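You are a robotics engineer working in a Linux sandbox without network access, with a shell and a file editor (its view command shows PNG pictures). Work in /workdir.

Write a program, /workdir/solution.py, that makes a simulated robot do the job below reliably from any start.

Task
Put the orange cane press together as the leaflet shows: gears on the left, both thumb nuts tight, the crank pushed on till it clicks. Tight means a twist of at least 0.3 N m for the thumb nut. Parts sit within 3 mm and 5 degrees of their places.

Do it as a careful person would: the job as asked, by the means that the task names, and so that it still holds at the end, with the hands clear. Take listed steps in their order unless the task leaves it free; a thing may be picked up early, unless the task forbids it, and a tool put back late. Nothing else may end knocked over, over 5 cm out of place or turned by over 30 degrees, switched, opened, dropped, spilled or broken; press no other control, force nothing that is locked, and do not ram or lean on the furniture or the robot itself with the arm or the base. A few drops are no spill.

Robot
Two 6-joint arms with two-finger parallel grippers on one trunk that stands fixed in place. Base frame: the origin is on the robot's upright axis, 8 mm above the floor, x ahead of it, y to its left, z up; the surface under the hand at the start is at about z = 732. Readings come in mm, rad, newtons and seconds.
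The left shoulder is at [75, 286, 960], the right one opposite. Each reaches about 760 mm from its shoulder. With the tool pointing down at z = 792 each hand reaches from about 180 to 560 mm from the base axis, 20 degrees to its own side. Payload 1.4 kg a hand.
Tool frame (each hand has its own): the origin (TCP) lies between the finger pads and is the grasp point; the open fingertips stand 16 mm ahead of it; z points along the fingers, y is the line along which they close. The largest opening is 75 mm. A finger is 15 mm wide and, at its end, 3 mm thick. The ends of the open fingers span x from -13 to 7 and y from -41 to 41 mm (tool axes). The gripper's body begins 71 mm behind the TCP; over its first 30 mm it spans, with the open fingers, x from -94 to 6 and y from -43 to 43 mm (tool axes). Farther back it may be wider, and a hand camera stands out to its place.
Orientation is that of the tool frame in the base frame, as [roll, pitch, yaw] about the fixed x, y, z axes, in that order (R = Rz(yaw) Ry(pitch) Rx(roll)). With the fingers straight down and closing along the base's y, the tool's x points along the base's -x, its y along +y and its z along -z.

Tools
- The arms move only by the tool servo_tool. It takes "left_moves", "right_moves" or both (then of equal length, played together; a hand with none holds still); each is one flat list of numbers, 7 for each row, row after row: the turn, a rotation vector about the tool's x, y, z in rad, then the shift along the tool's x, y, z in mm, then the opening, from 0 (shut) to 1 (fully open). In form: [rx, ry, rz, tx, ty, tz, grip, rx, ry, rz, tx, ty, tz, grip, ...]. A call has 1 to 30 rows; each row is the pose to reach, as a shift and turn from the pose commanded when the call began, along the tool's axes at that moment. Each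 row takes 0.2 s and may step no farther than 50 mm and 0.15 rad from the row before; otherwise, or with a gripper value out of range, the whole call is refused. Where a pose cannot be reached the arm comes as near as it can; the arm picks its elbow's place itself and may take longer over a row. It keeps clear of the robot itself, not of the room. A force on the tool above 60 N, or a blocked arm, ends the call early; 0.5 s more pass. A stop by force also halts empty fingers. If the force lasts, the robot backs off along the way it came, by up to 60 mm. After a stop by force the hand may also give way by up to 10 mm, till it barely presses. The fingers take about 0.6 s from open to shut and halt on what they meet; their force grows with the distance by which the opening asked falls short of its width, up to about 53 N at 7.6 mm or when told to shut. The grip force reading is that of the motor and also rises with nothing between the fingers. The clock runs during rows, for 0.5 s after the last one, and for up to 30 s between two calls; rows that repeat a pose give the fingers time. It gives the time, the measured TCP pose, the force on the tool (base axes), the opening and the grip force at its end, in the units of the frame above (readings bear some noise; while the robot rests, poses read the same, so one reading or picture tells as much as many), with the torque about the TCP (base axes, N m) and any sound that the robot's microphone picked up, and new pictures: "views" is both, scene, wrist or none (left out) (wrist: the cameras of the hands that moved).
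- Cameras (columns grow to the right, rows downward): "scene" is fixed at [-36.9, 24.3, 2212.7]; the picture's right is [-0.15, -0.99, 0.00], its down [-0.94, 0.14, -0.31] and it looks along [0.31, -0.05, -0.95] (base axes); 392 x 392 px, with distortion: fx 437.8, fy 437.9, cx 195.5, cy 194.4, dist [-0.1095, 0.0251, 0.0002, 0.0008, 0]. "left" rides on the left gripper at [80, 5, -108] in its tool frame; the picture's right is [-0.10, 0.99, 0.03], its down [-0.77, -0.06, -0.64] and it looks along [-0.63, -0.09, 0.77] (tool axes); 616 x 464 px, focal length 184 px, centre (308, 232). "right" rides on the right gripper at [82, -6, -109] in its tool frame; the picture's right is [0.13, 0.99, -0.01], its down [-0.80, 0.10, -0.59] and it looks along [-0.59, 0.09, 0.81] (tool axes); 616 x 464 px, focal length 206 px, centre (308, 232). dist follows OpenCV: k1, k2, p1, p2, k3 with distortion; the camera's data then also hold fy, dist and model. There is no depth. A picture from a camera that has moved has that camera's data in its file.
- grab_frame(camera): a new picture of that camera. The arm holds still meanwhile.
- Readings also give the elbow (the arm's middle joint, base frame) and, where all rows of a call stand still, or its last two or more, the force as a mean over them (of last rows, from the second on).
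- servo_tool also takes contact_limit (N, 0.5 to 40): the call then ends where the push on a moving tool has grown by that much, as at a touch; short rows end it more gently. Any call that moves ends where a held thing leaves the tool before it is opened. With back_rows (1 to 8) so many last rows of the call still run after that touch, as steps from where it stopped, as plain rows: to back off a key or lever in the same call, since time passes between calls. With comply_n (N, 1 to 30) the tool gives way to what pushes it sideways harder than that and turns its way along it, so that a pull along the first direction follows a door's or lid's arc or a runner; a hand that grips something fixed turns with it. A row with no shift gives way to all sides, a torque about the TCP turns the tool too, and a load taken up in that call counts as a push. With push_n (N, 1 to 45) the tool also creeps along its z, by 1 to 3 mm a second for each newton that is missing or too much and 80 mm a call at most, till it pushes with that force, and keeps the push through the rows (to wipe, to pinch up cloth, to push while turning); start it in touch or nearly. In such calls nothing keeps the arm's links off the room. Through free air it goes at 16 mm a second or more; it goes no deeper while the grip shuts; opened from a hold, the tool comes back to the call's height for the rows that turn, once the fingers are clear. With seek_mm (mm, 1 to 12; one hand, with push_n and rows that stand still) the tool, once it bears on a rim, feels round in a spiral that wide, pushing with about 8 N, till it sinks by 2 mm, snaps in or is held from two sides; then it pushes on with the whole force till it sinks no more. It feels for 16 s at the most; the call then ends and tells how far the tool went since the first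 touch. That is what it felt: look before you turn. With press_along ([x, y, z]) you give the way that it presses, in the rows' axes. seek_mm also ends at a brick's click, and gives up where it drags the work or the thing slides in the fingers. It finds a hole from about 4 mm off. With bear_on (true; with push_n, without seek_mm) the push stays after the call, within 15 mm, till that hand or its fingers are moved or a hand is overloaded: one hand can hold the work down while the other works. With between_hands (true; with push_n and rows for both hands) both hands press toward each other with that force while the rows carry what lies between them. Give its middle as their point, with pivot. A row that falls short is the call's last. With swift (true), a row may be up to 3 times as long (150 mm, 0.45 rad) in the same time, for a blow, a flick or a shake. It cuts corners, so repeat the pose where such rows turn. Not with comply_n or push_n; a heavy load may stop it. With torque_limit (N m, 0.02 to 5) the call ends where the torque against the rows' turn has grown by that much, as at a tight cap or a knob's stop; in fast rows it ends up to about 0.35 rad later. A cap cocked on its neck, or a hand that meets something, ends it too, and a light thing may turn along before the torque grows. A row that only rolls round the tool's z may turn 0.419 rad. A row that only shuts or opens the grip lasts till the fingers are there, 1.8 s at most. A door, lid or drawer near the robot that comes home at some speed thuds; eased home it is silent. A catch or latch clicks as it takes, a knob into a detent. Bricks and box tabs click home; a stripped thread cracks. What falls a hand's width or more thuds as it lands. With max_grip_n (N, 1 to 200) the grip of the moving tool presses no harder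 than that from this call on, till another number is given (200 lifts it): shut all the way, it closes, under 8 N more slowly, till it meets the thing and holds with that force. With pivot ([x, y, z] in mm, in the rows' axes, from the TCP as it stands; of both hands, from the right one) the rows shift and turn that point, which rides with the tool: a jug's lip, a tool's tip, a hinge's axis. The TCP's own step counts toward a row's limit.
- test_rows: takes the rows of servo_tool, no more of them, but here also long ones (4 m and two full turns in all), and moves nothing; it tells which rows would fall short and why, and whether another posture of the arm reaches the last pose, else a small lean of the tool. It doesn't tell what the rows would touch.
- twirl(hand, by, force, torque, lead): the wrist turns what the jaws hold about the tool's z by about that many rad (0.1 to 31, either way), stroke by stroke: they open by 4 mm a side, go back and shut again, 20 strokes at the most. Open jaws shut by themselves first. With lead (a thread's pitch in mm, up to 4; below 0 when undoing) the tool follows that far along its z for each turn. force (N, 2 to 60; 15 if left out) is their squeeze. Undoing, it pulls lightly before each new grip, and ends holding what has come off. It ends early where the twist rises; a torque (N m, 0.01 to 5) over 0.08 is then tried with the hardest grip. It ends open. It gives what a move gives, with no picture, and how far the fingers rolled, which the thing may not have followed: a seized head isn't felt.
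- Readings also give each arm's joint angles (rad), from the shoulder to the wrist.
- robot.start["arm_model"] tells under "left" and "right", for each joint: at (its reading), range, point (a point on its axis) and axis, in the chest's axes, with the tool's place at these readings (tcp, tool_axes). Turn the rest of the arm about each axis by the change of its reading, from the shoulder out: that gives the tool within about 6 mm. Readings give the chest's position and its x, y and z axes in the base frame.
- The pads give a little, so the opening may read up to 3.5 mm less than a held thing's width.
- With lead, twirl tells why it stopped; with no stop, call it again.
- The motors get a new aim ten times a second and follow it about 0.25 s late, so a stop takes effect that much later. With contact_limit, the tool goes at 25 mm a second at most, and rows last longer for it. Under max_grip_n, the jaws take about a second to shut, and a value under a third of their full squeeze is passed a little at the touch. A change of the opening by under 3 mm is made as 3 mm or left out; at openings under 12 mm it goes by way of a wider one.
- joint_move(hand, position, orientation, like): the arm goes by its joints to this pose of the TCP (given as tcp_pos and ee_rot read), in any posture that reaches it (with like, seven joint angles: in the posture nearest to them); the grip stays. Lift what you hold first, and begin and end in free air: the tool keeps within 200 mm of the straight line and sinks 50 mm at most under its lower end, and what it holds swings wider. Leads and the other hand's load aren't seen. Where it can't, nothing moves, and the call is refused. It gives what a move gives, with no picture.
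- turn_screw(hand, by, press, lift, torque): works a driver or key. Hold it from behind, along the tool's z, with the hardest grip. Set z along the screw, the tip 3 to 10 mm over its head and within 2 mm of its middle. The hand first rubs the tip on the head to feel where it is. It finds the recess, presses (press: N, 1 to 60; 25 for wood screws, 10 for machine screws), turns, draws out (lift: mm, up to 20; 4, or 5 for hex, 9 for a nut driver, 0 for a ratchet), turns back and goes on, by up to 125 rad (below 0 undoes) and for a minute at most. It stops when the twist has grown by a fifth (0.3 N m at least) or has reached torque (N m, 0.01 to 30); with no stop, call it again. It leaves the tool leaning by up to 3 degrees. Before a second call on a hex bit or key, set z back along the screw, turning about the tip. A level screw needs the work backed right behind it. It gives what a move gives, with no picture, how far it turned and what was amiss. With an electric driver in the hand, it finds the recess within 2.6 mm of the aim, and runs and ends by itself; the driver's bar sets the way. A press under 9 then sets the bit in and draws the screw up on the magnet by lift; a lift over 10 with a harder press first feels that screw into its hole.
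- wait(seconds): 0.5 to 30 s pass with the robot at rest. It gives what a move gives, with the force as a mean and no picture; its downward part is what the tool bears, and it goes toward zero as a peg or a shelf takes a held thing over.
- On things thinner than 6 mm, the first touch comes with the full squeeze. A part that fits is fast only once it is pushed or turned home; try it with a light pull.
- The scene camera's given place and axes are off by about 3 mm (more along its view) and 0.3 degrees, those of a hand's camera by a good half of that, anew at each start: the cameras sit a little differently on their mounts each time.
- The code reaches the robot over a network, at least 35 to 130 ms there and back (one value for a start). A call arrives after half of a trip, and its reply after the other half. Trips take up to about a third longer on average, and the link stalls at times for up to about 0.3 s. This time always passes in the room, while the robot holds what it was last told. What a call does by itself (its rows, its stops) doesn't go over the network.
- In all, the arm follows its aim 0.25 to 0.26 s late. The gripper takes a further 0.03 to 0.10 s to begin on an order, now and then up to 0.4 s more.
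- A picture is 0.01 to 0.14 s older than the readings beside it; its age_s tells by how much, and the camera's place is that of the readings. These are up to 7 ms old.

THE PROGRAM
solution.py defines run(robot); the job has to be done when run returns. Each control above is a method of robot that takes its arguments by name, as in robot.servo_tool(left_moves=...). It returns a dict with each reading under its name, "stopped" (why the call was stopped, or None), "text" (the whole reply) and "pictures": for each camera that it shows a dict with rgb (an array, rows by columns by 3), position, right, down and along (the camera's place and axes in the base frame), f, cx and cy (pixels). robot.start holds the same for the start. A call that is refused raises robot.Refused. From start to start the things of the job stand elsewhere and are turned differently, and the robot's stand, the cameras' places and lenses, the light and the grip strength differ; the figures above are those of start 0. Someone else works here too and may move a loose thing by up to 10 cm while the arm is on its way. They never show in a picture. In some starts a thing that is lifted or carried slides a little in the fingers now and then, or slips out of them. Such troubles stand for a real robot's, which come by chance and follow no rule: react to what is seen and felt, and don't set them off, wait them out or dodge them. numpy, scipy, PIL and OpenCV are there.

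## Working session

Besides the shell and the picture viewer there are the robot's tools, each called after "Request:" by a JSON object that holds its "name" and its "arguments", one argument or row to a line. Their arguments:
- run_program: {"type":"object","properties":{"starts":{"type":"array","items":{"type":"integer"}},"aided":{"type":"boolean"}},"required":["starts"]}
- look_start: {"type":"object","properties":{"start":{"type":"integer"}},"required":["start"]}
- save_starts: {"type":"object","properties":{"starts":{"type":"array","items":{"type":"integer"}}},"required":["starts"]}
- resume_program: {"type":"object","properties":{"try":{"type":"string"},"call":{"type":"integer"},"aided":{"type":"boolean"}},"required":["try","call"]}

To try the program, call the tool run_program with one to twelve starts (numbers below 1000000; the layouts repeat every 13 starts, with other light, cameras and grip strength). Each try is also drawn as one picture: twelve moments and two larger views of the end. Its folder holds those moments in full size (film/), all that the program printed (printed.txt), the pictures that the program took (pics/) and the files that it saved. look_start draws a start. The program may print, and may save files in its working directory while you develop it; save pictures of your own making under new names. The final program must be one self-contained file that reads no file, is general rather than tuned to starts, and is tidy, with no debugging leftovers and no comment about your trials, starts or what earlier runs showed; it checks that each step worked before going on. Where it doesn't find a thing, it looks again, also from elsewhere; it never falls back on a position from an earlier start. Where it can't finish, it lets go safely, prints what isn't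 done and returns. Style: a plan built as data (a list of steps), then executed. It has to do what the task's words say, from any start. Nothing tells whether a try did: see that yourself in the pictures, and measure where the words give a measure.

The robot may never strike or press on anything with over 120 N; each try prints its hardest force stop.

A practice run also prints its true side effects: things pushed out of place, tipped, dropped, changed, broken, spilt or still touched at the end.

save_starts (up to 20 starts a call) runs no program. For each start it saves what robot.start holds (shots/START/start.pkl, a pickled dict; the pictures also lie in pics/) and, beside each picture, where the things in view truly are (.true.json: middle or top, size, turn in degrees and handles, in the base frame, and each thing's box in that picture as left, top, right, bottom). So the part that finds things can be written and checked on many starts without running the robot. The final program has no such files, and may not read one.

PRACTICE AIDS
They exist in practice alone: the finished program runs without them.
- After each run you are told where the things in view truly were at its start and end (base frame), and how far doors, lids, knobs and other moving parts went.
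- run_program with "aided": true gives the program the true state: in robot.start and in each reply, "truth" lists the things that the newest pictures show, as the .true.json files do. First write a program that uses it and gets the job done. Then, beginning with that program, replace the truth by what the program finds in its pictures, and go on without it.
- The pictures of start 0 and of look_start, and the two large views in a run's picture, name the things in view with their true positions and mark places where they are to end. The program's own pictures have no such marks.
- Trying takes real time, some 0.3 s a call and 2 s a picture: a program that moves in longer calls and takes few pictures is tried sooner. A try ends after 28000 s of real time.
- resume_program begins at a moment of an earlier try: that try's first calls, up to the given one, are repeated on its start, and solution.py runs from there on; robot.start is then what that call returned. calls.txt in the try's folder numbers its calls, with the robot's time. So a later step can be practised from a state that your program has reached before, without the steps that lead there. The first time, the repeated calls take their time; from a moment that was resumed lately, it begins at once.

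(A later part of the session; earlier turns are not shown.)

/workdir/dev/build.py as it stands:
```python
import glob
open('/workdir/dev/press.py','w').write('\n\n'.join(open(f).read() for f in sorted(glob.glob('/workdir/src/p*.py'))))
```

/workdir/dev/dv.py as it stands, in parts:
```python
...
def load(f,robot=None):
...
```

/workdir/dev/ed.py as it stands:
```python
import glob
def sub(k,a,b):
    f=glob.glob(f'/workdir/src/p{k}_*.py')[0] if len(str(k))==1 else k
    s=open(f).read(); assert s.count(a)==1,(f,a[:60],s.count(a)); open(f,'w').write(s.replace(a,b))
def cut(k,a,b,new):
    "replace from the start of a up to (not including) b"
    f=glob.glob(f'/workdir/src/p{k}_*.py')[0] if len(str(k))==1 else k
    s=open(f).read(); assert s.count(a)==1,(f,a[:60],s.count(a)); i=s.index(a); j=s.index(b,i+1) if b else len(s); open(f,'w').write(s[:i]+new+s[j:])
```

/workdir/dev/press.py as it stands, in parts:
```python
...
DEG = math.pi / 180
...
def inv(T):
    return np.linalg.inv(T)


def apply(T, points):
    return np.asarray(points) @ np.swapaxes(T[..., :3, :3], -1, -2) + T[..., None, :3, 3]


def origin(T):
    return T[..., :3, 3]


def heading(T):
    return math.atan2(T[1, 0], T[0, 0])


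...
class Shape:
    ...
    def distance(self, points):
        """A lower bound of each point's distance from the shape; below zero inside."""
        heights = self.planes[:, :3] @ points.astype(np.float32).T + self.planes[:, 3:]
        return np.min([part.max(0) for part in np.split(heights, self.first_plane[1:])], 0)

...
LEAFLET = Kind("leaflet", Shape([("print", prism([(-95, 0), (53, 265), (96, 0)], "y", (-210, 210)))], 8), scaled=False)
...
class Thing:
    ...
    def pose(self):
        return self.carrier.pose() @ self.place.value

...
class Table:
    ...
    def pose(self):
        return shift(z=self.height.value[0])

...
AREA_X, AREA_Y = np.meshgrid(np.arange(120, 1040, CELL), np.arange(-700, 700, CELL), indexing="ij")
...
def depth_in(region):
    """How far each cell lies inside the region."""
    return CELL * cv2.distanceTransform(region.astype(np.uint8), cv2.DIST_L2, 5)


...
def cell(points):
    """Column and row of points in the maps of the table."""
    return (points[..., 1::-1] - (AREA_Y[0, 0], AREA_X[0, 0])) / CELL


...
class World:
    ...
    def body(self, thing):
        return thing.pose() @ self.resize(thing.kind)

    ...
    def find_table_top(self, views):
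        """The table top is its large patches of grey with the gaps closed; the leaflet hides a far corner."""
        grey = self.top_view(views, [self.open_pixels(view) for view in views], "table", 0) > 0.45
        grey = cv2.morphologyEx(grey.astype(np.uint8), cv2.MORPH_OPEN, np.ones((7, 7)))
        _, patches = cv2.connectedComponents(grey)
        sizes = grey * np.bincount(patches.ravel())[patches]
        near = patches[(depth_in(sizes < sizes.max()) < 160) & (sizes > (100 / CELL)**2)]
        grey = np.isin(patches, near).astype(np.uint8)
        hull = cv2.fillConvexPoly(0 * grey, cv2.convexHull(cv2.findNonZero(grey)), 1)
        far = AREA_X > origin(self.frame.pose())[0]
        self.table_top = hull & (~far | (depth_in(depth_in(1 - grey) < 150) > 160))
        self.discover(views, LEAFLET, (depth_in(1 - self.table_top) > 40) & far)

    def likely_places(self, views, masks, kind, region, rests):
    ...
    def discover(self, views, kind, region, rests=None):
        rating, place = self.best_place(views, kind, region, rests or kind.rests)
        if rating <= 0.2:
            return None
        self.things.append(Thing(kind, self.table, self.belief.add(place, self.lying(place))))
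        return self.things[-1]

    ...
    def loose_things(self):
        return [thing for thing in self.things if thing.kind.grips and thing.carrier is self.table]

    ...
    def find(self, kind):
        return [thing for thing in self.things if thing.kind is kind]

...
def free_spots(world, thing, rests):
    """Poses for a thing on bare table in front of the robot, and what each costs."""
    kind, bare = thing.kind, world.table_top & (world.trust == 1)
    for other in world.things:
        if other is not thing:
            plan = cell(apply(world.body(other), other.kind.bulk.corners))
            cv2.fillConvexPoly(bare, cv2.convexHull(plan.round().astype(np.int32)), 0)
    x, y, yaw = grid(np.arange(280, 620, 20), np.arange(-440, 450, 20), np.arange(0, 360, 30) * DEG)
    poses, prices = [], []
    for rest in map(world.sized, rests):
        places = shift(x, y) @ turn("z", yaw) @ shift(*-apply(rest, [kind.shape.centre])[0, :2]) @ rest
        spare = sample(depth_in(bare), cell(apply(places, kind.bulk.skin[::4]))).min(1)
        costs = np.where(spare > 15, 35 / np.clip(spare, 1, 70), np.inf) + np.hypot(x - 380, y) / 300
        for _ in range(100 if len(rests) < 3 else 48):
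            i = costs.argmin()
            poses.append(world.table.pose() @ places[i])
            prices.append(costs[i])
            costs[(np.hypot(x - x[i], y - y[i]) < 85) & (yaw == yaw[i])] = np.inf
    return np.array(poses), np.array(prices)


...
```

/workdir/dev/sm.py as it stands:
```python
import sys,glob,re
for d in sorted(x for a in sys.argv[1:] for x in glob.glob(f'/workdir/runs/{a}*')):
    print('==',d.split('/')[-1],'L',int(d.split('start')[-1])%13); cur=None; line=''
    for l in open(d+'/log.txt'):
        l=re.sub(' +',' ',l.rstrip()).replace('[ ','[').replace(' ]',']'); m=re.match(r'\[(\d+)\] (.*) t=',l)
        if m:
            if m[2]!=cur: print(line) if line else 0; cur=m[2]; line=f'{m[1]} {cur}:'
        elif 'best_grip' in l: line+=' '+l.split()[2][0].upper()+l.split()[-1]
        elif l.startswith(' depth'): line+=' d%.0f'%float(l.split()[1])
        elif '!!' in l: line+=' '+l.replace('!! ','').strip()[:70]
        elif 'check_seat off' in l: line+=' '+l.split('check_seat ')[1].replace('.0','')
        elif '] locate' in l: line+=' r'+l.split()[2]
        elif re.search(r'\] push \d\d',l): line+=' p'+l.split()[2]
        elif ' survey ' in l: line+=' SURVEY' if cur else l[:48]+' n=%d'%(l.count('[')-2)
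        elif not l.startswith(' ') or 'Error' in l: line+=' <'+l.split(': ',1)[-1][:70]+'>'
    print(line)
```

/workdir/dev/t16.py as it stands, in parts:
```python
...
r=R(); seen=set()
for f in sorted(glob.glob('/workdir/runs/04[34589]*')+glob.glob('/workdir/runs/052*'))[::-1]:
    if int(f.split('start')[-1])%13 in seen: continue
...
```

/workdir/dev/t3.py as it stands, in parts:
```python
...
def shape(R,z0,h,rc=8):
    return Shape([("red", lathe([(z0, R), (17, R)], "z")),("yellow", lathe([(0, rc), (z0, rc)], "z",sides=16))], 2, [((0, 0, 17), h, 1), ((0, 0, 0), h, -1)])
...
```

```bash
cd /workdir/dev; python3 sm.py 052_start250 | grep "^293\|^27 " | cut -c1-700; awk '/\[191\] left white/,/right white/' ../runs/052_start256/log.txt | grep "tried\|left \|feel" | cut -c1-130 | head -24
```

```text
27 juice pan: R0 <the fingers did not get to the juice pan> R0 <the juice pan is not where it was> SURVEY R5 [76] heard: thud [76] stopped in row 17 (right hand): the held thing left the tool; the <the right arm stopped short: stopped in row 17 (right hand): the held > SURVEY R0 d14 r0.59 r0.64 off [0.8 -0.3 -1.4 0.5 0.8 -0.3] truth [468, -94, 760] -88 0
293 right white bearing: [293-293] best_pull PULL right [795. -497.] by [-116. -31.] tilt 60 <the white bearing is gone> SURVEY [320-320] best_pull PULL right [766. -490.] by [-116. -31.] tilt 60 <the white bearing is gone> SURVEY [346-346] best_pull PULL right [754. -497.] by [-116. 31.] tilt 52 <the white bearing is gone> SURVEY L10 R15 d7 r0.75 off [0.4 -0.8 0.6 0.1 0.1 0.3] truth [470, -151, 826] 93 0
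[191] left white bearing t=423 cpu=63
  [191-191] best_grip left at [557. 139. 733.] turn 0 tilt 35
[203] left white bearing t=450 cpu=64
  [222-223] feel True off [ 0.1  0.6 -1.1  0.2 -0.   0.2] F[-0. -1.  3.]
  left 22.8
[225] left white bearing t=492 cpu=67
  [228] tried 0.70 frame 0.59 moved [ 0.   0.7  9.1  1.7 -0.9  0. ] true [514.8 -72.3 729.9]
  [232] tried 0.73 frame 0.68 moved [-0.2  0.6  8.9  1.6 -0.6  0.1] true [515.  -72.1 730. ]
  [237] tried 0.72 frame 0.69 moved [-0.4  1.5 -9.7  1.4 -0.5 -0.2] true [515.2 -73.1 727.6]
  [242] tried 0.69 frame -1.00 moved [-0.2  1.1 -8.6  0.8 -0.5  0.4] true [515.  -72.9 726.5]
left white bearing: the white bearing did not sit right
[250] left white bearing t=572 cpu=72
  [262-263] feel True off [-0.5  1.5  0.2 -0.1  0.1  0.1] F[ 0. -1.  1.]
  left 24.1
[265] left white bearing t=601 cpu=76
  [268] tried 0.71 frame 0.61 moved [ 0.4  0.8  2.5  1.6 -1.4  0. ] true [514.7 -72.4 729.4]
  [271] tried 0.64 frame -1.00 moved [ 0.6  0.7  9.2  1.5 -1.4 -0.7] true [514.5 -72.3 729.7]
  [275] tried 0.64 frame 0.72 moved [ 0.1  1.   2.9  1.4 -1.2 -0.2] true [514.8 -72.6 729. ]
  [280] tried 0.67 frame -1.00 moved [ 0.4  0.3  2.9  1.2 -0.8  0. ] true [514.3 -72.1 729. ]
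left white bearing: the white bearing did not sit right
[293] left white bearing t=684 cpu=81
  [305-306] feel True off [-1.9 -0.2 -0.   0.1 -0.  -0.1] F[ 4. -4. -0.]
  left 55.9
[308] left white bearing t=708 cpu=85
```

```bash
cd /workdir/dev; grep -n "survey" ../runs/052_start250/log.txt | cut -c1-330; awk '/\[262\] left white/,/\[416\]/' ../runs/052_start250/log.txt | grep "best_\|confirm\|tried\|bearing" | cut -c1-130 | head -30
```

```text
2:  [6-27] survey scale 0.976 [ 475. -101.  739.] thumb[350 -96] thumb[ 391 -191] top p[536  69] green[ 550 -347] blue [ 595 -295] juice[ 397 -359] black[637 302] black[415 207] crank[339  -8] brass[697 162] brass[330 190] white[517 350] white[ 775 -480]
15:  [44-66] survey scale 0.977 [ 475. -105.  734.] thumb[351 -99] thumb[ 390 -194] top p[537  65] green[ 549 -351] blue [ 594 -300] black[641 298] black[418 205] crank[340 -10] brass[699 158] brass[332 187] white[520 347] juice[ 378 -322] white[ 796 -495]
27:  [79-99] survey scale 0.977 [ 475. -107.  735.] thumb[ 351 -100] thumb[ 390 -196] top p[538  63] green[ 548 -353] blue [ 594 -302] black[642 296] black[419 203] crank[340 -12] brass[700 155] brass[333 186] white[522 346] white[ 796 -496] juice[ 410 -316]
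164:  [296-320] survey scale 0.977 [ 474. -108.  734.] thumb[ 350 -102] thumb[ 389 -197] top p[537  61] blue [ 593 -304] black[642 293] black[419 202] crank[340 -13] white[ 766 -490]
169:  [322-346] survey scale 0.977 [ 474. -109.  734.] thumb[ 350 -102] thumb[ 389 -197] top p[538  61] blue [ 593 -304] black[643 293] black[420 201] crank[340 -13] white[ 754 -497]
174:  [348-370] survey scale 0.978 [ 474. -109.  734.] thumb[ 350 -102] thumb[ 389 -198] top p[538  60] blue [ 592 -305] black[643 293] black[420 201] crank[340 -13] white[416 273]
240:  [470-492] survey scale 0.978 [ 474. -110.  734.] thumb[ 350 -102] thumb[ 389 -198] top p[538  60] black[644 292] crank[340 -14] black[ 334 -181]
[262] left white bearing t=586 cpu=78
  [262-262] best_grip left at [522. 344. 735.] turn 0 tilt 35
  [265] confirm 0.72 frame -1.00 moved [-0.5 -1.8  0.   0.   0.  -0.9] true [451.5 -90.3 737.1]
[270] left white bearing t=608 cpu=80
[290] left white bearing t=648 cpu=84
  [293] tried 0.67 frame 0.62 moved [ 0.1  0.5 -0.  -0.2  0.8 -0.5] true [464.7 -93.3 736.6]
[293] right white bearing t=657 cpu=85
  [293-293] best_pull !! PULL right [ 795. -497.] by [-116.  -31.] tilt 60
  [296] tried 0.19 frame -1.00 moved [0. 0. 0. 0. 0. 0.] true [165.6 348.7 806.2]
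right white bearing: the white bearing is gone
[320] right white bearing t=722 cpu=93
  [320-320] best_pull !! PULL right [ 766. -490.] by [-116.  -31.] tilt 60
  [322] tried 0.13 frame -1.00 moved [0. 0. 0. 0. 0. 0.] true [172.4 345.9 803.1]
right white bearing: the white bearing is gone
[346] right white bearing t=786 cpu=100
  [346-346] best_pull !! PULL right [ 754. -497.] by [-116.   31.] tilt 52
  [348] tried 0.16 frame -1.00 moved [0. 0. 0. 0. 0. 0.] true [182.3 329.7 806.1]
right white bearing: the white bearing is gone
[370] right white bearing t=845 cpu=108
  [370-370] best_grip left at [416. 273. 735.] turn -0 tilt 10
  [372] tried 0.72 frame -1.00 moved [ 0.1 -0.3  0.  -0.   0.  -0.3] true [451.6 -94.4 737. ]
[380] right white bearing t=867 cpu=109
[388] right white bearing t=885 cpu=110
  [388-388] best_grip right at [298. -60. 735.] turn -0 tilt 15
  [392] tried 0.65 frame 0.67 moved [0.1 1.3 0.1 0.1 0.1 0.1] true [ 464.3 -101.1  737. ]
[398] right white bearing t=912 cpu=113
[413] right white bearing t=945 cpu=115
  [416] tried 0.75 frame 0.67 moved [ 0.4 -0.8  0.5  0.1  0.1  0.3] true [468.5 -93.5 735.9]
```

```bash
cd /workdir/dev; cat svall.py; python3 - <<'E'
from dv import *
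for f in sorted(glob.glob('/workdir/runs/052*')+glob.glob('/workdir/runs/049*')):
    S=sorted(int(x.split('/s')[-1][:-4]) for x in glob.glob(f+'/s*.pkl')); w=load(f'{f}/s{S[0]}.pkl')[0]; W=w.world; L,A=pickle.load(open(f+'/L.pkl','rb'))
    T=[x for l in L for x in l[3].get('truth') or () if 'leaflet' in x['name']][0]; l=W.find(LEAFLET)
    print(f[-3:],T['centre'],T['yaw'],T['size'],l and (origin(l[0].pose()).round(),round(heading(l[0].pose())/DEG), round(float(min(LEAFLET.shape.distance(origin(inv(l[0].pose())@t.pose())[None])[0] for t in W.loose_things())))))
E
```

```text
"first survey, replayed on all recorded starts"
from dv import *
class R: Refused=Exception
def replayed(d):
    L=pickle.load(open(d+'/L.pkl','rb'))[0]
    G=[l for l in L if l[1]=='grab_frame'][:9]
    if [g[2]['camera'] for g in G]!=['scene']+['left']*4+['right']*4 or G[0][0]>12: return
    r=R(); r.start={'pictures':{'scene':loadpic(f'{d}/raw/{G[0][0]}.png')}}
    def rd(n): return [l[3] for l in L if l[0]<=n and 'left_tcp_pos' in l[3] and 'right_tcp_pos' in l[3]][-1]
    for s,g in(('left',G[1]),('right',G[5])):
        r.start.update({k:v for k,v in rd(g[0]).items() if k.startswith(s) or k.startswith('chest')}); r.start['pictures'][s]=loadpic(f'{d}/raw/{g[0]}.png')
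    w=Worker(r)
    def look_around():
        views=[]
        for g in G:
            for h in w.hands: h.take(rd(g[0]))
            p=loadpic(f'{d}/raw/{g[0]}.png'); c=g[2]['camera']
            views.insert(1,w.world.scene_view(p) if c=='scene' else w.world.hand_view(w.hands[c=='right'],p))
        w.surveys+=1; w.views=views
        return views
    w.look_around=look_around
    return w,[x for g in G for x in g[3].get('truth') or ()]
def one(d):
    try: x=replayed(d)
    except Exception as e: return
    if not x: return
    w,truth=x; W=w.world; s=''
    try: w.survey()
    except Setback as e: s='(%s) '%e; w.survey()
    bad=[f'{t.kind.name}{origin(t.pose())[:2].round()}' for t in W.loose_things() if truth and (terr(W,t,truth)[0] is None or norm(terr(W,t,truth)[0][:2])>22)]
    rs={t:max(W.observe(v,t,9) for v in w.views) for t in W.things}; lo=min(W.loose_things(),key=rs.get)
    print(os.path.basename(d),s,len(W.things),bad or '','' if truth else 'no truth',f'min {lo.kind.name} {rs[lo]:.2f}',flush=True)
    im=np.dstack([W.table_top*140]*3).astype(np.uint8)
    for t in W.things: cv2.fillConvexPoly(im,cv2.convexHull(cell(apply(W.body(t),t.kind.bulk.corners)).round().astype(np.int32)),(0,0,255) if t.kind.grips else (0,200,0))
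    return label(np.ascontiguousarray(cv2.resize(im[::-1,::-1],None,fx=.5,fy=.5)),os.path.basename(d).replace('start',''))
if __name__=='__main__':
    import multiprocessing as mp
    ds={d.split('start')[-1]:d for d in sorted(glob.glob('/workdir/runs/'+(sys.argv[1] if sys.argv[1:] else '0[2-9]')+'*')) if os.path.exists(d+'/raw/7.png') or os.path.exists(d+'/raw/9.png')}
    cv2.setNumThreads(1)
    with mp.Pool(2,maxtasksperchild=1) as p: ims=[i for i in p.map(one,list(ds.values()),1) if i is not None]
    mont(ims,7)
222 [838.0, -381.0, 882.0] -70.0 [420.0, 193.0, 265.0] (array([ 838., -392.,  744.]), 19, 129)
223 [842.0, -450.0, 864.0] -104.0 [420.0, 193.0, 265.0] (array([ 847., -451.,  725.]), -14, 145)
230 [779.0, -452.0, 863.0] -90.0 [420.0, 193.0, 265.0] (array([ 766., -459.,  732.]), 0, 93)
232 [843.0, -285.0, 877.0] -81.0 [420.0, 193.0, 265.0] (array([ 841., -280.,  751.]), 10, 130)
233 [769.0, -388.0, 863.0] -100.0 [420.0, 193.0, 265.0] (array([ 757., -399.,  732.]), -11, 89)
234 [768.0, -394.0, 865.0] -105.0 [420.0, 193.0, 265.0] (array([ 773., -402.,  723.]), -15, 104)
240 [938.0, -100.0, 882.0] -40.0 [420.0, 193.0, 265.0] (array([940., -96., 741.]), 50, 94)
244 [789.0, -262.0, 882.0] -85.0 [420.0, 193.0, 265.0] (array([ 795., -265.,  749.]), 5, 82)
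250 [840.0, -264.0, 870.0] -89.0 [420.0, 193.0, 265.0] (array([ 850., -266.,  739.]), 1, 3)
251 [684.0, -200.0, 873.0] -85.0 [420.0, 193.0, 265.0] (array([ 682., -202.,  744.]), 4, 98)
252 [831.0, -233.0, 876.0] -79.0 [420.0, 193.0, 265.0] (array([ 828., -227.,  743.]), 11, 116)
253 [938.0, -100.0, 882.0] -40.0 [420.0, 193.0, 265.0] (array([936., -96., 742.]), 50, 92)
254 [732.0, -459.0, 867.0] -104.0 [420.0, 193.0, 265.0] (array([ 732., -457.,  734.]), -14, 132)
255 [749.0, -223.0, 866.0] -98.0 [420.0, 193.0, 265.0] (array([ 757., -212.,  728.]), -7, 112)
256 [779.0, -452.0, 863.0] -90.0 [420.0, 193.0, 265.0] (array([ 768., -454.,  730.]), 0, 89)
257 [789.0, -262.0, 882.0] -85.0 [420.0, 193.0, 265.0] (array([ 794., -268.,  748.]), 4, 80)
```

```bash
cd /workdir/dev; cat > e1.py <<'E'
from ed import *
sub(6,'''        self.discover(views, LEAFLET, (depth_in(1 - self.table_top) > 40) & far)
''','''        leaflet = self.discover(views, LEAFLET, (depth_in(1 - self.table_top) > 40) & far)
        if leaflet:
            self.trust[depth_in(1 - self.footprint(leaflet)) < 45] = 0.4

    def footprint(self, thing):
        corners = cell(apply(self.body(thing), thing.kind.bulk.corners)).round().astype(np.int32)
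        return cv2.fillConvexPoly(np.zeros(AREA_X.shape, np.uint8), cv2.convexHull(corners), 1)
''')
sub(8,'''            plan = cell(apply(world.body(other), other.kind.bulk.corners))
            cv2.fillConvexPoly(bare, cv2.convexHull(plan.round().astype(np.int32)), 0)
''','''            bare &= 1 - world.footprint(other)
''')
E
python3 e1.py; python3 build.py; time timeout 570 python3 svall.py 052
```

```text
052_start250  16   min white bearing 0.50
052_start251  16   min green gear roller 0.55
052_start252  16   min blue gear roller 0.58
052_start253  16   min blue gear roller 0.52
052_start254  14 ['black bearing[361. 306.]']  min black bearing 0.54
052_start255  16   min white bearing 0.54
052_start256  16   min white bearing 0.56
052_start257  16   min blue gear roller 0.50
real	1m37.933s
user	3m9.708s
sys	0m1.077s
```

```bash
cd /workdir; cat src/p1_*.py src/p5_*.py
```

```text
"""Puts the cane press together with two soft arms.

Every thing is a small solid model. One Kalman filter fits these models to the edges in the
pictures and so learns where the things are and how far the arms' readings are off. A planner
picks hand and grip for each part, and the steps of PLAN (at the end) are carried out and checked.
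Lengths are in mm and angles in rad. Poses are 4 x 4 matrices, single or stacked.
"""
import contextlib
import functools
import itertools
import math
import re
from dataclasses import dataclass

import cv2
import numpy as np
from scipy.sparse.csgraph import dijkstra
from scipy.spatial import ConvexHull
from scipy.spatial.transform import Rotation

cv2.setNumThreads(1)

# ------------------------------------------------------------------------------------- geometry

DEG = math.pi / 180
X, Y, Z = np.eye(3)


def norm(v):
    return np.linalg.norm(v, axis=-1)


def unit(v):
    return v / np.maximum(norm(v), 1e-9)[..., None]


def shift(x=0.0, y=0.0, z=0.0):
    """The pose that shifts by x, y and z."""
    p = np.stack(np.broadcast_arrays(x, y, z), -1)
    T = np.zeros(p.shape[:-1] + (4, 4)) + np.eye(4)
    T[..., :3, 3] = p
    return T


def turn(axis, angle):
    """The pose that turns about the axis "x", "y" or "z"."""
    i, j = {"x": (1, 2), "y": (2, 0), "z": (0, 1)}[axis]
    T = np.zeros(np.shape(angle) + (4, 4)) + np.eye(4)
    T[..., i, i] = T[..., j, j] = np.cos(angle)
    T[..., j, i] = np.sin(angle)
    T[..., i, j] = -T[..., j, i]
    return T


def twist(v):
    """The pose with the shift v[:3] and the rotation vector v[3:]."""
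    v = np.asarray(v, float)
    T = shift(v[..., 0], v[..., 1], v[..., 2])
    T[..., :3, :3] = Rotation.from_rotvec(v[..., 3:]).as_matrix()
    return T


def scaling(s):
    return np.diag([s, s, s, 1.0])


def untwist(T):
    return np.concatenate([T[..., :3, 3], Rotation.from_matrix(T[..., :3, :3]).as_rotvec()], -1)


def inv(T):
    return np.linalg.inv(T)


def apply(T, points):
    return np.asarray(points) @ np.swapaxes(T[..., :3, :3], -1, -2) + T[..., None, :3, 3]


def origin(T):
    return T[..., :3, 3]


def heading(T):
    return math.atan2(T[1, 0], T[0, 0])


def difference(A, B):
    """Shift and rotation vector, in base axes, that lead from pose B to pose A."""
    spin = Rotation.from_matrix(A[..., :3, :3] @ np.swapaxes(B[..., :3, :3], -1, -2)).as_rotvec()
    return np.concatenate([origin(A) - origin(B), spin], -1)


def displaced(T, v):
    """Pose T, shifted by v[:3] and turned about its own origin by v[3:], in base axes."""
    return shift(*origin(T)) @ twist(v) @ shift(*-origin(T)) @ T


def raised(T, way):
    """The pose T, shifted by a way."""
    return shift(*np.moveaxis(way, -1, 0)) @ T


def between(A, B, mm, rad=0.08):
    """Poses on the straight way from A (left out) to B, with steps no longer than given."""
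    d = difference(B, A)
    n = max(1, math.ceil(norm(d[:3]) / mm), math.ceil(norm(d[3:]) / rad))
    return np.array([displaced(A, d * k / n) for k in range(1, n + 1)])


def grid(*axes):
    """All combinations of the values, one array for each axis."""
    return [a.ravel() for a in np.meshgrid(*axes, indexing="ij")]


# ----------------------------------------------------------------------------------- kinematics

SIDES = {"left": -1, "right": 1}
JOINT_LOW = np.array([-2.58, -1.535, 0.035, -1.535, 0.035, -2.059])
JOINT_HIGH = np.array([3.01, 2.059, 3.054, 1.535, 3.106, 2.059])
UPPER_ARM, FOREARM, ELBOW_OFFSET, WRIST, HAND, HAND_OFFSET = 264, 245, 60, 74, 166.3, 44
STRETCHED = math.atan2(ELBOW_OFFSET, FOREARM)
FLANGE_TO_TOOL = shift(HAND, 0, -HAND_OFFSET) @ turn("y", math.pi / 2)
POINTING_DOWN = turn("y", math.pi)


def arm_base(side):
    return np.array([60.0, -300.0 * SIDES[side], 960.0])


def links(side, q):
    """Frames of shoulder, elbow, both wrist joints and tool at the joint angles q."""
    s = SIDES[side]
    q = np.moveaxis(q, -1, 0)
    shoulder = shift(*arm_base(side)) @ turn("z", s * q[0]) @ shift(20) @ turn("y", q[1])
    elbow = shoulder @ shift(z=UPPER_ARM) @ turn("y", q[2] - math.pi / 2)
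    pitch = elbow @ shift(FOREARM, 0, ELBOW_OFFSET) @ turn("y", q[3])
    yaw = pitch @ shift(WRIST) @ turn("z", s * (math.pi / 2 - q[4]))
    return shoulder, elbow, pitch, yaw, yaw @ turn("x", s * q[5]) @ FLANGE_TO_TOOL


def forward(side, q):
    return links(side, q)[-1]


def inverse(side, T):
    """Joint angles for the tool pose T; out of reach, the elbow's angle lies below its range."""
    s = SIDES[side]
    w = origin(T) - HAND_OFFSET * T[..., :3, 0] - HAND * T[..., :3, 2] - arm_base(side)
    swing = np.arctan2(w[..., 1], w[..., 0])
    R = turn("z", -swing) @ T
    yaw = np.arcsin(np.clip(R[..., 1, 2], -1, 1))
    pitch = np.arctan2(-R[..., 2, 2], R[..., 0, 2])
    out = np.hypot(w[..., 0], w[..., 1]) - 20 - WRIST * np.cos(pitch)
    up = w[..., 2] + WRIST * np.sin(pitch)
    fore = math.hypot(FOREARM, ELBOW_OFFSET)
    c = (out**2 + up**2 - UPPER_ARM**2 - fore**2) / (2 * UPPER_ARM * fore)
    bend = np.arccos(np.clip(c, -1, 1))
    q1 = np.arctan2(out, up) - np.arctan2(fore * np.sin(bend), UPPER_ARM + fore * np.cos(bend))
    q2 = np.where(c < 1, bend + STRETCHED, 1 - c)
    M = turn("z", -yaw) @ turn("y", -pitch) @ R @ turn("y", -math.pi / 2)
    roll = np.arctan2(M[..., 2, 1], M[..., 1, 1])
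    return np.stack([s * swing, q1, q2, pitch - q1 - q2 + math.pi / 2, math.pi / 2 - s * yaw, s * roll], -1)


def leeway(q):
    """How far the joints are from their stops, or the arm from being stretched out."""
    return np.minimum(np.minimum(q - JOINT_LOW, JOINT_HIGH - q).min(-1), (q[..., 2] - STRETCHED - 0.3) / 4)


def jacobian(side, q, point=np.eye(4)):
    """Motion of a frame that rides with the tool (mm and rad, base axes) for each joint's turn."""
    T = forward(side, q + 1e-5 * np.eye(7, 6)) @ point
    return difference(T[:6], T[6]).T / 1e-5


def refined(side, q, T):
    """Joint angles near q that suit the tool pose T. Unlike `inverse`, this holds near the stretched arm too."""
    weights = np.repeat([1, 150], 3)
    J = weights[:, None] * jacobian(side, q)
    return q + np.linalg.solve(J.T @ J + 70**2 * np.eye(6), J.T @ (weights * difference(T, forward(side, q))))


def tool_pose(point, azimuth, tilt, roll=0.0):
    """The tool at a point, leaning from straight down by tilt towards the azimuth."""
    return shift(*point) @ turn("z", azimuth) @ turn("y", -tilt) @ POINTING_DOWN @ turn("z", roll)
# ----------------------------------------------------------------------------------- the filter

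class Unknown:
    """A vector or a pose that the filter estimates."""

    def __init__(self, value):
        self.value = np.array(value, float)
        self.size = 6 if self.value.ndim == 2 else len(self.value)

    def changed(self, by):
        return self.value @ twist(by) if self.value.ndim == 2 else self.value + by


def spread(*sigmas):
    return np.diag(np.square(np.hstack(sigmas), dtype=float))


def twist_spread(mm, rad, about=np.eye(4)):
    """Covariance of a twist whose standard deviations are given in the frame `about`."""
    R = about[:3, :3]
    carry = np.block([[R, np.cross(origin(about), R.T).T], [np.zeros((3, 3)), R]])
    return carry @ spread(np.ones(3) * mm, np.ones(3) * rad) @ carry.T


class Filter:
    """A Kalman filter over a changing set of unknowns."""

    def __init__(self):
        self.owners = []
        self.covariance = np.zeros((0, 0))

    def rows(self, unknown):
        return np.array([owner is unknown for owner in self.owners])

    def add(self, value, covariance, like=None, likeness=0.0):
        """A new unknown; with `like`, it is that share of another one plus noise of the covariance."""
        unknown = Unknown(value)
        grow = np.eye(len(self.owners) + unknown.size, len(self.owners))
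        if like is not None:
            grow[len(self.owners):, self.rows(like)] = likeness * np.eye(unknown.size)
        self.covariance = grow @ self.covariance @ grow.T
        self.owners += [unknown] * unknown.size
        self.loosen(unknown, covariance)
        return unknown

    def remove(self, unknown):
        kept = ~self.rows(unknown)
        self.covariance = self.covariance[np.ix_(kept, kept)]
        self.owners = [owner for owner in self.owners if owner is not unknown]

    def loosen(self, unknown, covariance):
        rows = self.rows(unknown)
        self.covariance[np.ix_(rows, rows)] += covariance

    def reset(self, unknown, value, covariance):
        rows = self.rows(unknown)
        unknown.value = value
        self.covariance[rows] = self.covariance[:, rows] = 0
        self.loosen(unknown, covariance)

    def state(self):
        return self.covariance.copy(), {unknown: unknown.value for unknown in self.owners}

    def restore(self, state):
        self.covariance = state[0].copy()
        for unknown, value in state[1].items():
            unknown.value = value

    def slope(self, measure, unknowns):
        """How a measure changes with all that is estimated, given the unknowns it depends on."""
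        level = measure()
        slope = np.zeros((len(level), len(self.owners)))
        for unknown in set(unknowns):
            value = unknown.value
            for column, step in zip(np.flatnonzero(self.rows(unknown)), 1e-5 * np.eye(unknown.size)):
                unknown.value = unknown.changed(step)
                slope[:, column] = (measure() - level) / 1e-5
                unknown.value = value
        return slope

    def learn(self, slope, prior, change, posterior):
        """Takes in that a measure with this prior covariance was found changed, with that posterior."""
        gain = self.covariance @ slope.T @ inv(prior)
        self.covariance -= gain @ (prior - posterior) @ gain.T
        self.covariance = (self.covariance + self.covariance.T) / 2
        for unknown in set(self.owners):
            unknown.value = unknown.changed((gain @ change)[self.rows(unknown)])


class Thing:
    """A thing on its carrier: the table, the frame or a hand.

    It was last taken from `home` by `grip`, and left in the frame from `last_hold`.
    `doubt` sums up what speaks for its being the other way up.
    """

    def __init__(self, kind, carrier, place):
        self.kind, self.carrier, self.place = kind, carrier, place
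        self.fitted = self.amiss = self.has_fallen = False
        self.refits, self.doubt = 0, 0.0
        self.home = self.grip = self.last_hold = None

    def pose(self):
        return self.carrier.pose() @ self.place.value

    def unknowns(self):
        return self.carrier.unknowns() + [self.place]


class Table:
    def __init__(self, belief):
        self.height = belief.add([738.0], spread(10))

    def pose(self):
        return shift(z=self.height.value[0])

    def unknowns(self):
        return [self.height]


def camera_pose(picture):
    T = shift(*picture["position"])
    u, _, vt = np.linalg.svd(np.array([picture["right"], picture["down"], picture["along"]]).T)
    T[:3, :3] = u @ vt
    return T


def gravity_load(q):
    """The joints' loads by the arm's own weight, in proportion."""
    slope = q[..., 1] + q[..., 2] - math.pi / 2
    wrist = 1.25 * np.cos(slope + q[..., 3]) * (0.074 + 0.06 * np.sin(q[..., 4]))
    elbow = wrist + 0.55 * np.cos(slope) + 0.135 * np.sin(slope)
    return np.stack(np.broadcast_arrays(0, elbow + 1.05 * np.sin(q[..., 1]), elbow, wrist, 0, 0), -1)


class Arm:
    """Where an arm truly is, given its readings: the joints are off, sag, and the tool sits askew.

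    What that leaves unexplained is `stray`; it holds near the pose of the last picture and fades with the way.
    """
    STRAY = twist_spread(1.0, 0.3 * DEG)

    def __init__(self, side, belief, reading, picture):
        self.side, self.belief, self.partner = side, belief, None
        self.take(reading)
        self.offsets = belief.add(np.zeros(6), spread([0.025] * 6))
        self.sag = belief.add(np.zeros(6), spread(0, 0.015, 0.015, 0.03, 0, 0))
        self.skew = belief.add(np.eye(4), twist_spread(2, 0.035))
        self.lens = lens = inv(forward(side, self.q)) @ camera_pose(picture)
        self.bracket = belief.add(lens, twist_spread(1.3, 0.2 * DEG))
        self.stray, self.stray_q, self.old_strays = belief.add(np.zeros(6), self.STRAY), self.q, []
        stalk_end = apply(lens, box(5, 5, (-18, -8)))
        self.camera_shape = dark_shape(8, apply(lens, box(13, 13, (-24, 1))), np.vstack([stalk_end, box((-20, -15), 5, (-123, -112))]))

    def take(self, reading):
        T = shift(*reading[self.side + "_tcp_pos"])
        T[:3, :3] = Rotation.from_euler("xyz", reading[self.side + "_ee_rot"]).as_matrix()
        self.q = refined(self.side, np.delete(reading[self.side + "_joint angles"], 2), T)
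        self.width = reading[self.side + "_gripper_width"]

    def likeness(self, q):
        return np.exp(-norm((q - self.stray_q) * (1, 1, 1, 0.5, 0.5, 0.3)) / 0.5)

    def true_joints(self, q):
        return q + self.offsets.value + self.sag.value * gravity_load(q)

    def tool_error(self, q):
        return self.skew.value @ twist(self.likeness(q)[..., None] * self.stray.value)

    def pose(self, q=None):
        q = self.q if q is None else q
        return forward(self.side, self.true_joints(q)) @ self.tool_error(q)

    def joints(self, T, rounds=3):
        """The readings at which the tool truly has the pose T."""
        q = inverse(self.side, T)
        for _ in range(rounds):
            q = inverse(self.side, T @ inv(self.tool_error(q))) + q - self.true_joints(q)
        return q

    def unknowns(self):
        return [self.offsets, self.sag, self.skew, self.stray]

    def bodies(self, q, width):
        tool = self.pose(q)
        return [(gripper_shape(round(width)), tool), (self.camera_shape, tool),
                *zip(LINK_SHAPES, links(self.side, self.true_joints(q)))]

    def forget_views(self):
        while self.old_strays:
            self.belief.remove(self.old_strays.pop())

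    def view(self, picture):
        """The view of a picture that this hand's camera has just taken."""
        self.q = refined(self.side, self.q, camera_pose(picture) @ inv(self.lens))
        self.old_strays.append(self.stray)
        q, width, q_other, width_other = self.q, self.width, self.partner.q, self.partner.width
        likeness = min(self.likeness(q), 0.97)
        stray = self.belief.add(likeness * self.stray.value, (1 - likeness**2) * self.STRAY, self.stray, likeness)
        self.stray, self.stray_q = stray, q

        def tool():
            return forward(self.side, self.true_joints(q)) @ self.skew.value @ twist(stray.value)

        def blockers():
            others = [(*body, margin) for body, margin in zip(self.partner.bodies(q_other, width_other), (2, 8, 8, 8, 8))]
            return [(gripper_shape(round(width)), tool(), 1.5), (SHELF, np.eye(4), 5)] + others

        return View(picture, lambda: tool() @ self.bracket.value, self.unknowns() + [self.bracket], blockers)
```

```bash
cd /workdir && cat dev/cfg.py; cat /tmp/cfg0.py; ls; ls dev | head -100; wc -l src/*.py dev/press.py
```

```text
STEPS=[0]
def post(w,P):
    for _ in range(3):
        if P.n>330: break
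        t=w.world.find(PAN)[0]; t.fitted=False; t.refits=0
        try: w.inspect(t,PLAN[0]) if 0 else setattr(t.place,'value',P.loc); print('FORCED', w.take_out(t,PLAN[0]))
        except Setback as e: print('FORCED',e)
        w.carry_out(PLAN[0])
def pre(w,P):
    if int(os.getcwd().split('start')[-1])>=900:
        import slips; slips.arm_slips(w,P)
dev
pics
runs
shots
solution.py
src
start0
__pycache__
a.txt
b.txt
bad1.pkl
bad2.pkl
be0.py
build.py
c1.py
cal0.py
cfg.py
ck.py
ck2.py
ck3.py
ckf.py
ckv.pkl
ckv.py
ckv2.py
ckv3.pkl
ckv3.py
cl.py
crop.py
crop0.py
drift.py
drift2.py
dv.py
e.py
e1.py
ec.py
ed.py
fin.py
flip.py
flip2.py
fr0.py
fr1.pkl
fr1.py
gm.py
gr0.py
harness.py
k0.py
kin0.py
lag.py
lay.py
lf.py
lg
ly2.py
mkobs.py
mkobs2.py
mont.py
nuts.py
nuts2.py
obs014.pkl
obs019.pkl
ov.py
ovn.py
pa0.py
pans.py
pans2.py
pans3.pkl
pans3.py
pans4.py
pans4_0.pkl
pans4_1.pkl
pans5.py
pans6.py
pf.py
pl.py
pl2.py
plf.py
posneg.pkl
press.py
pu.py
pu2.py
pu3.py
pu4.py
pu5.py
pu6.py
pulses.pkl
pv.pkl
pv.py
rnd.py
rnd2.py
rp.py
rs.py
sh0.py
slips.py
sm.py
solution_046.py
src_033
src_036
src_040
src_043
src_044
src_046
src_052
sv.py
sv2.py
sv3.py
svall.py
sw.py
t1.py
   185 src/p1_geometry.py
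   208 src/p2_shapes.py
   226 src/p3_vision.py
   103 src/p4_things.py
   209 src/p5_filter.py
   325 src/p6_world.py
   194 src/p7_hand.py
   370 src/p8_planner.py
   552 src/p9_work.py
  2388 dev/press.py
  4760 total
```

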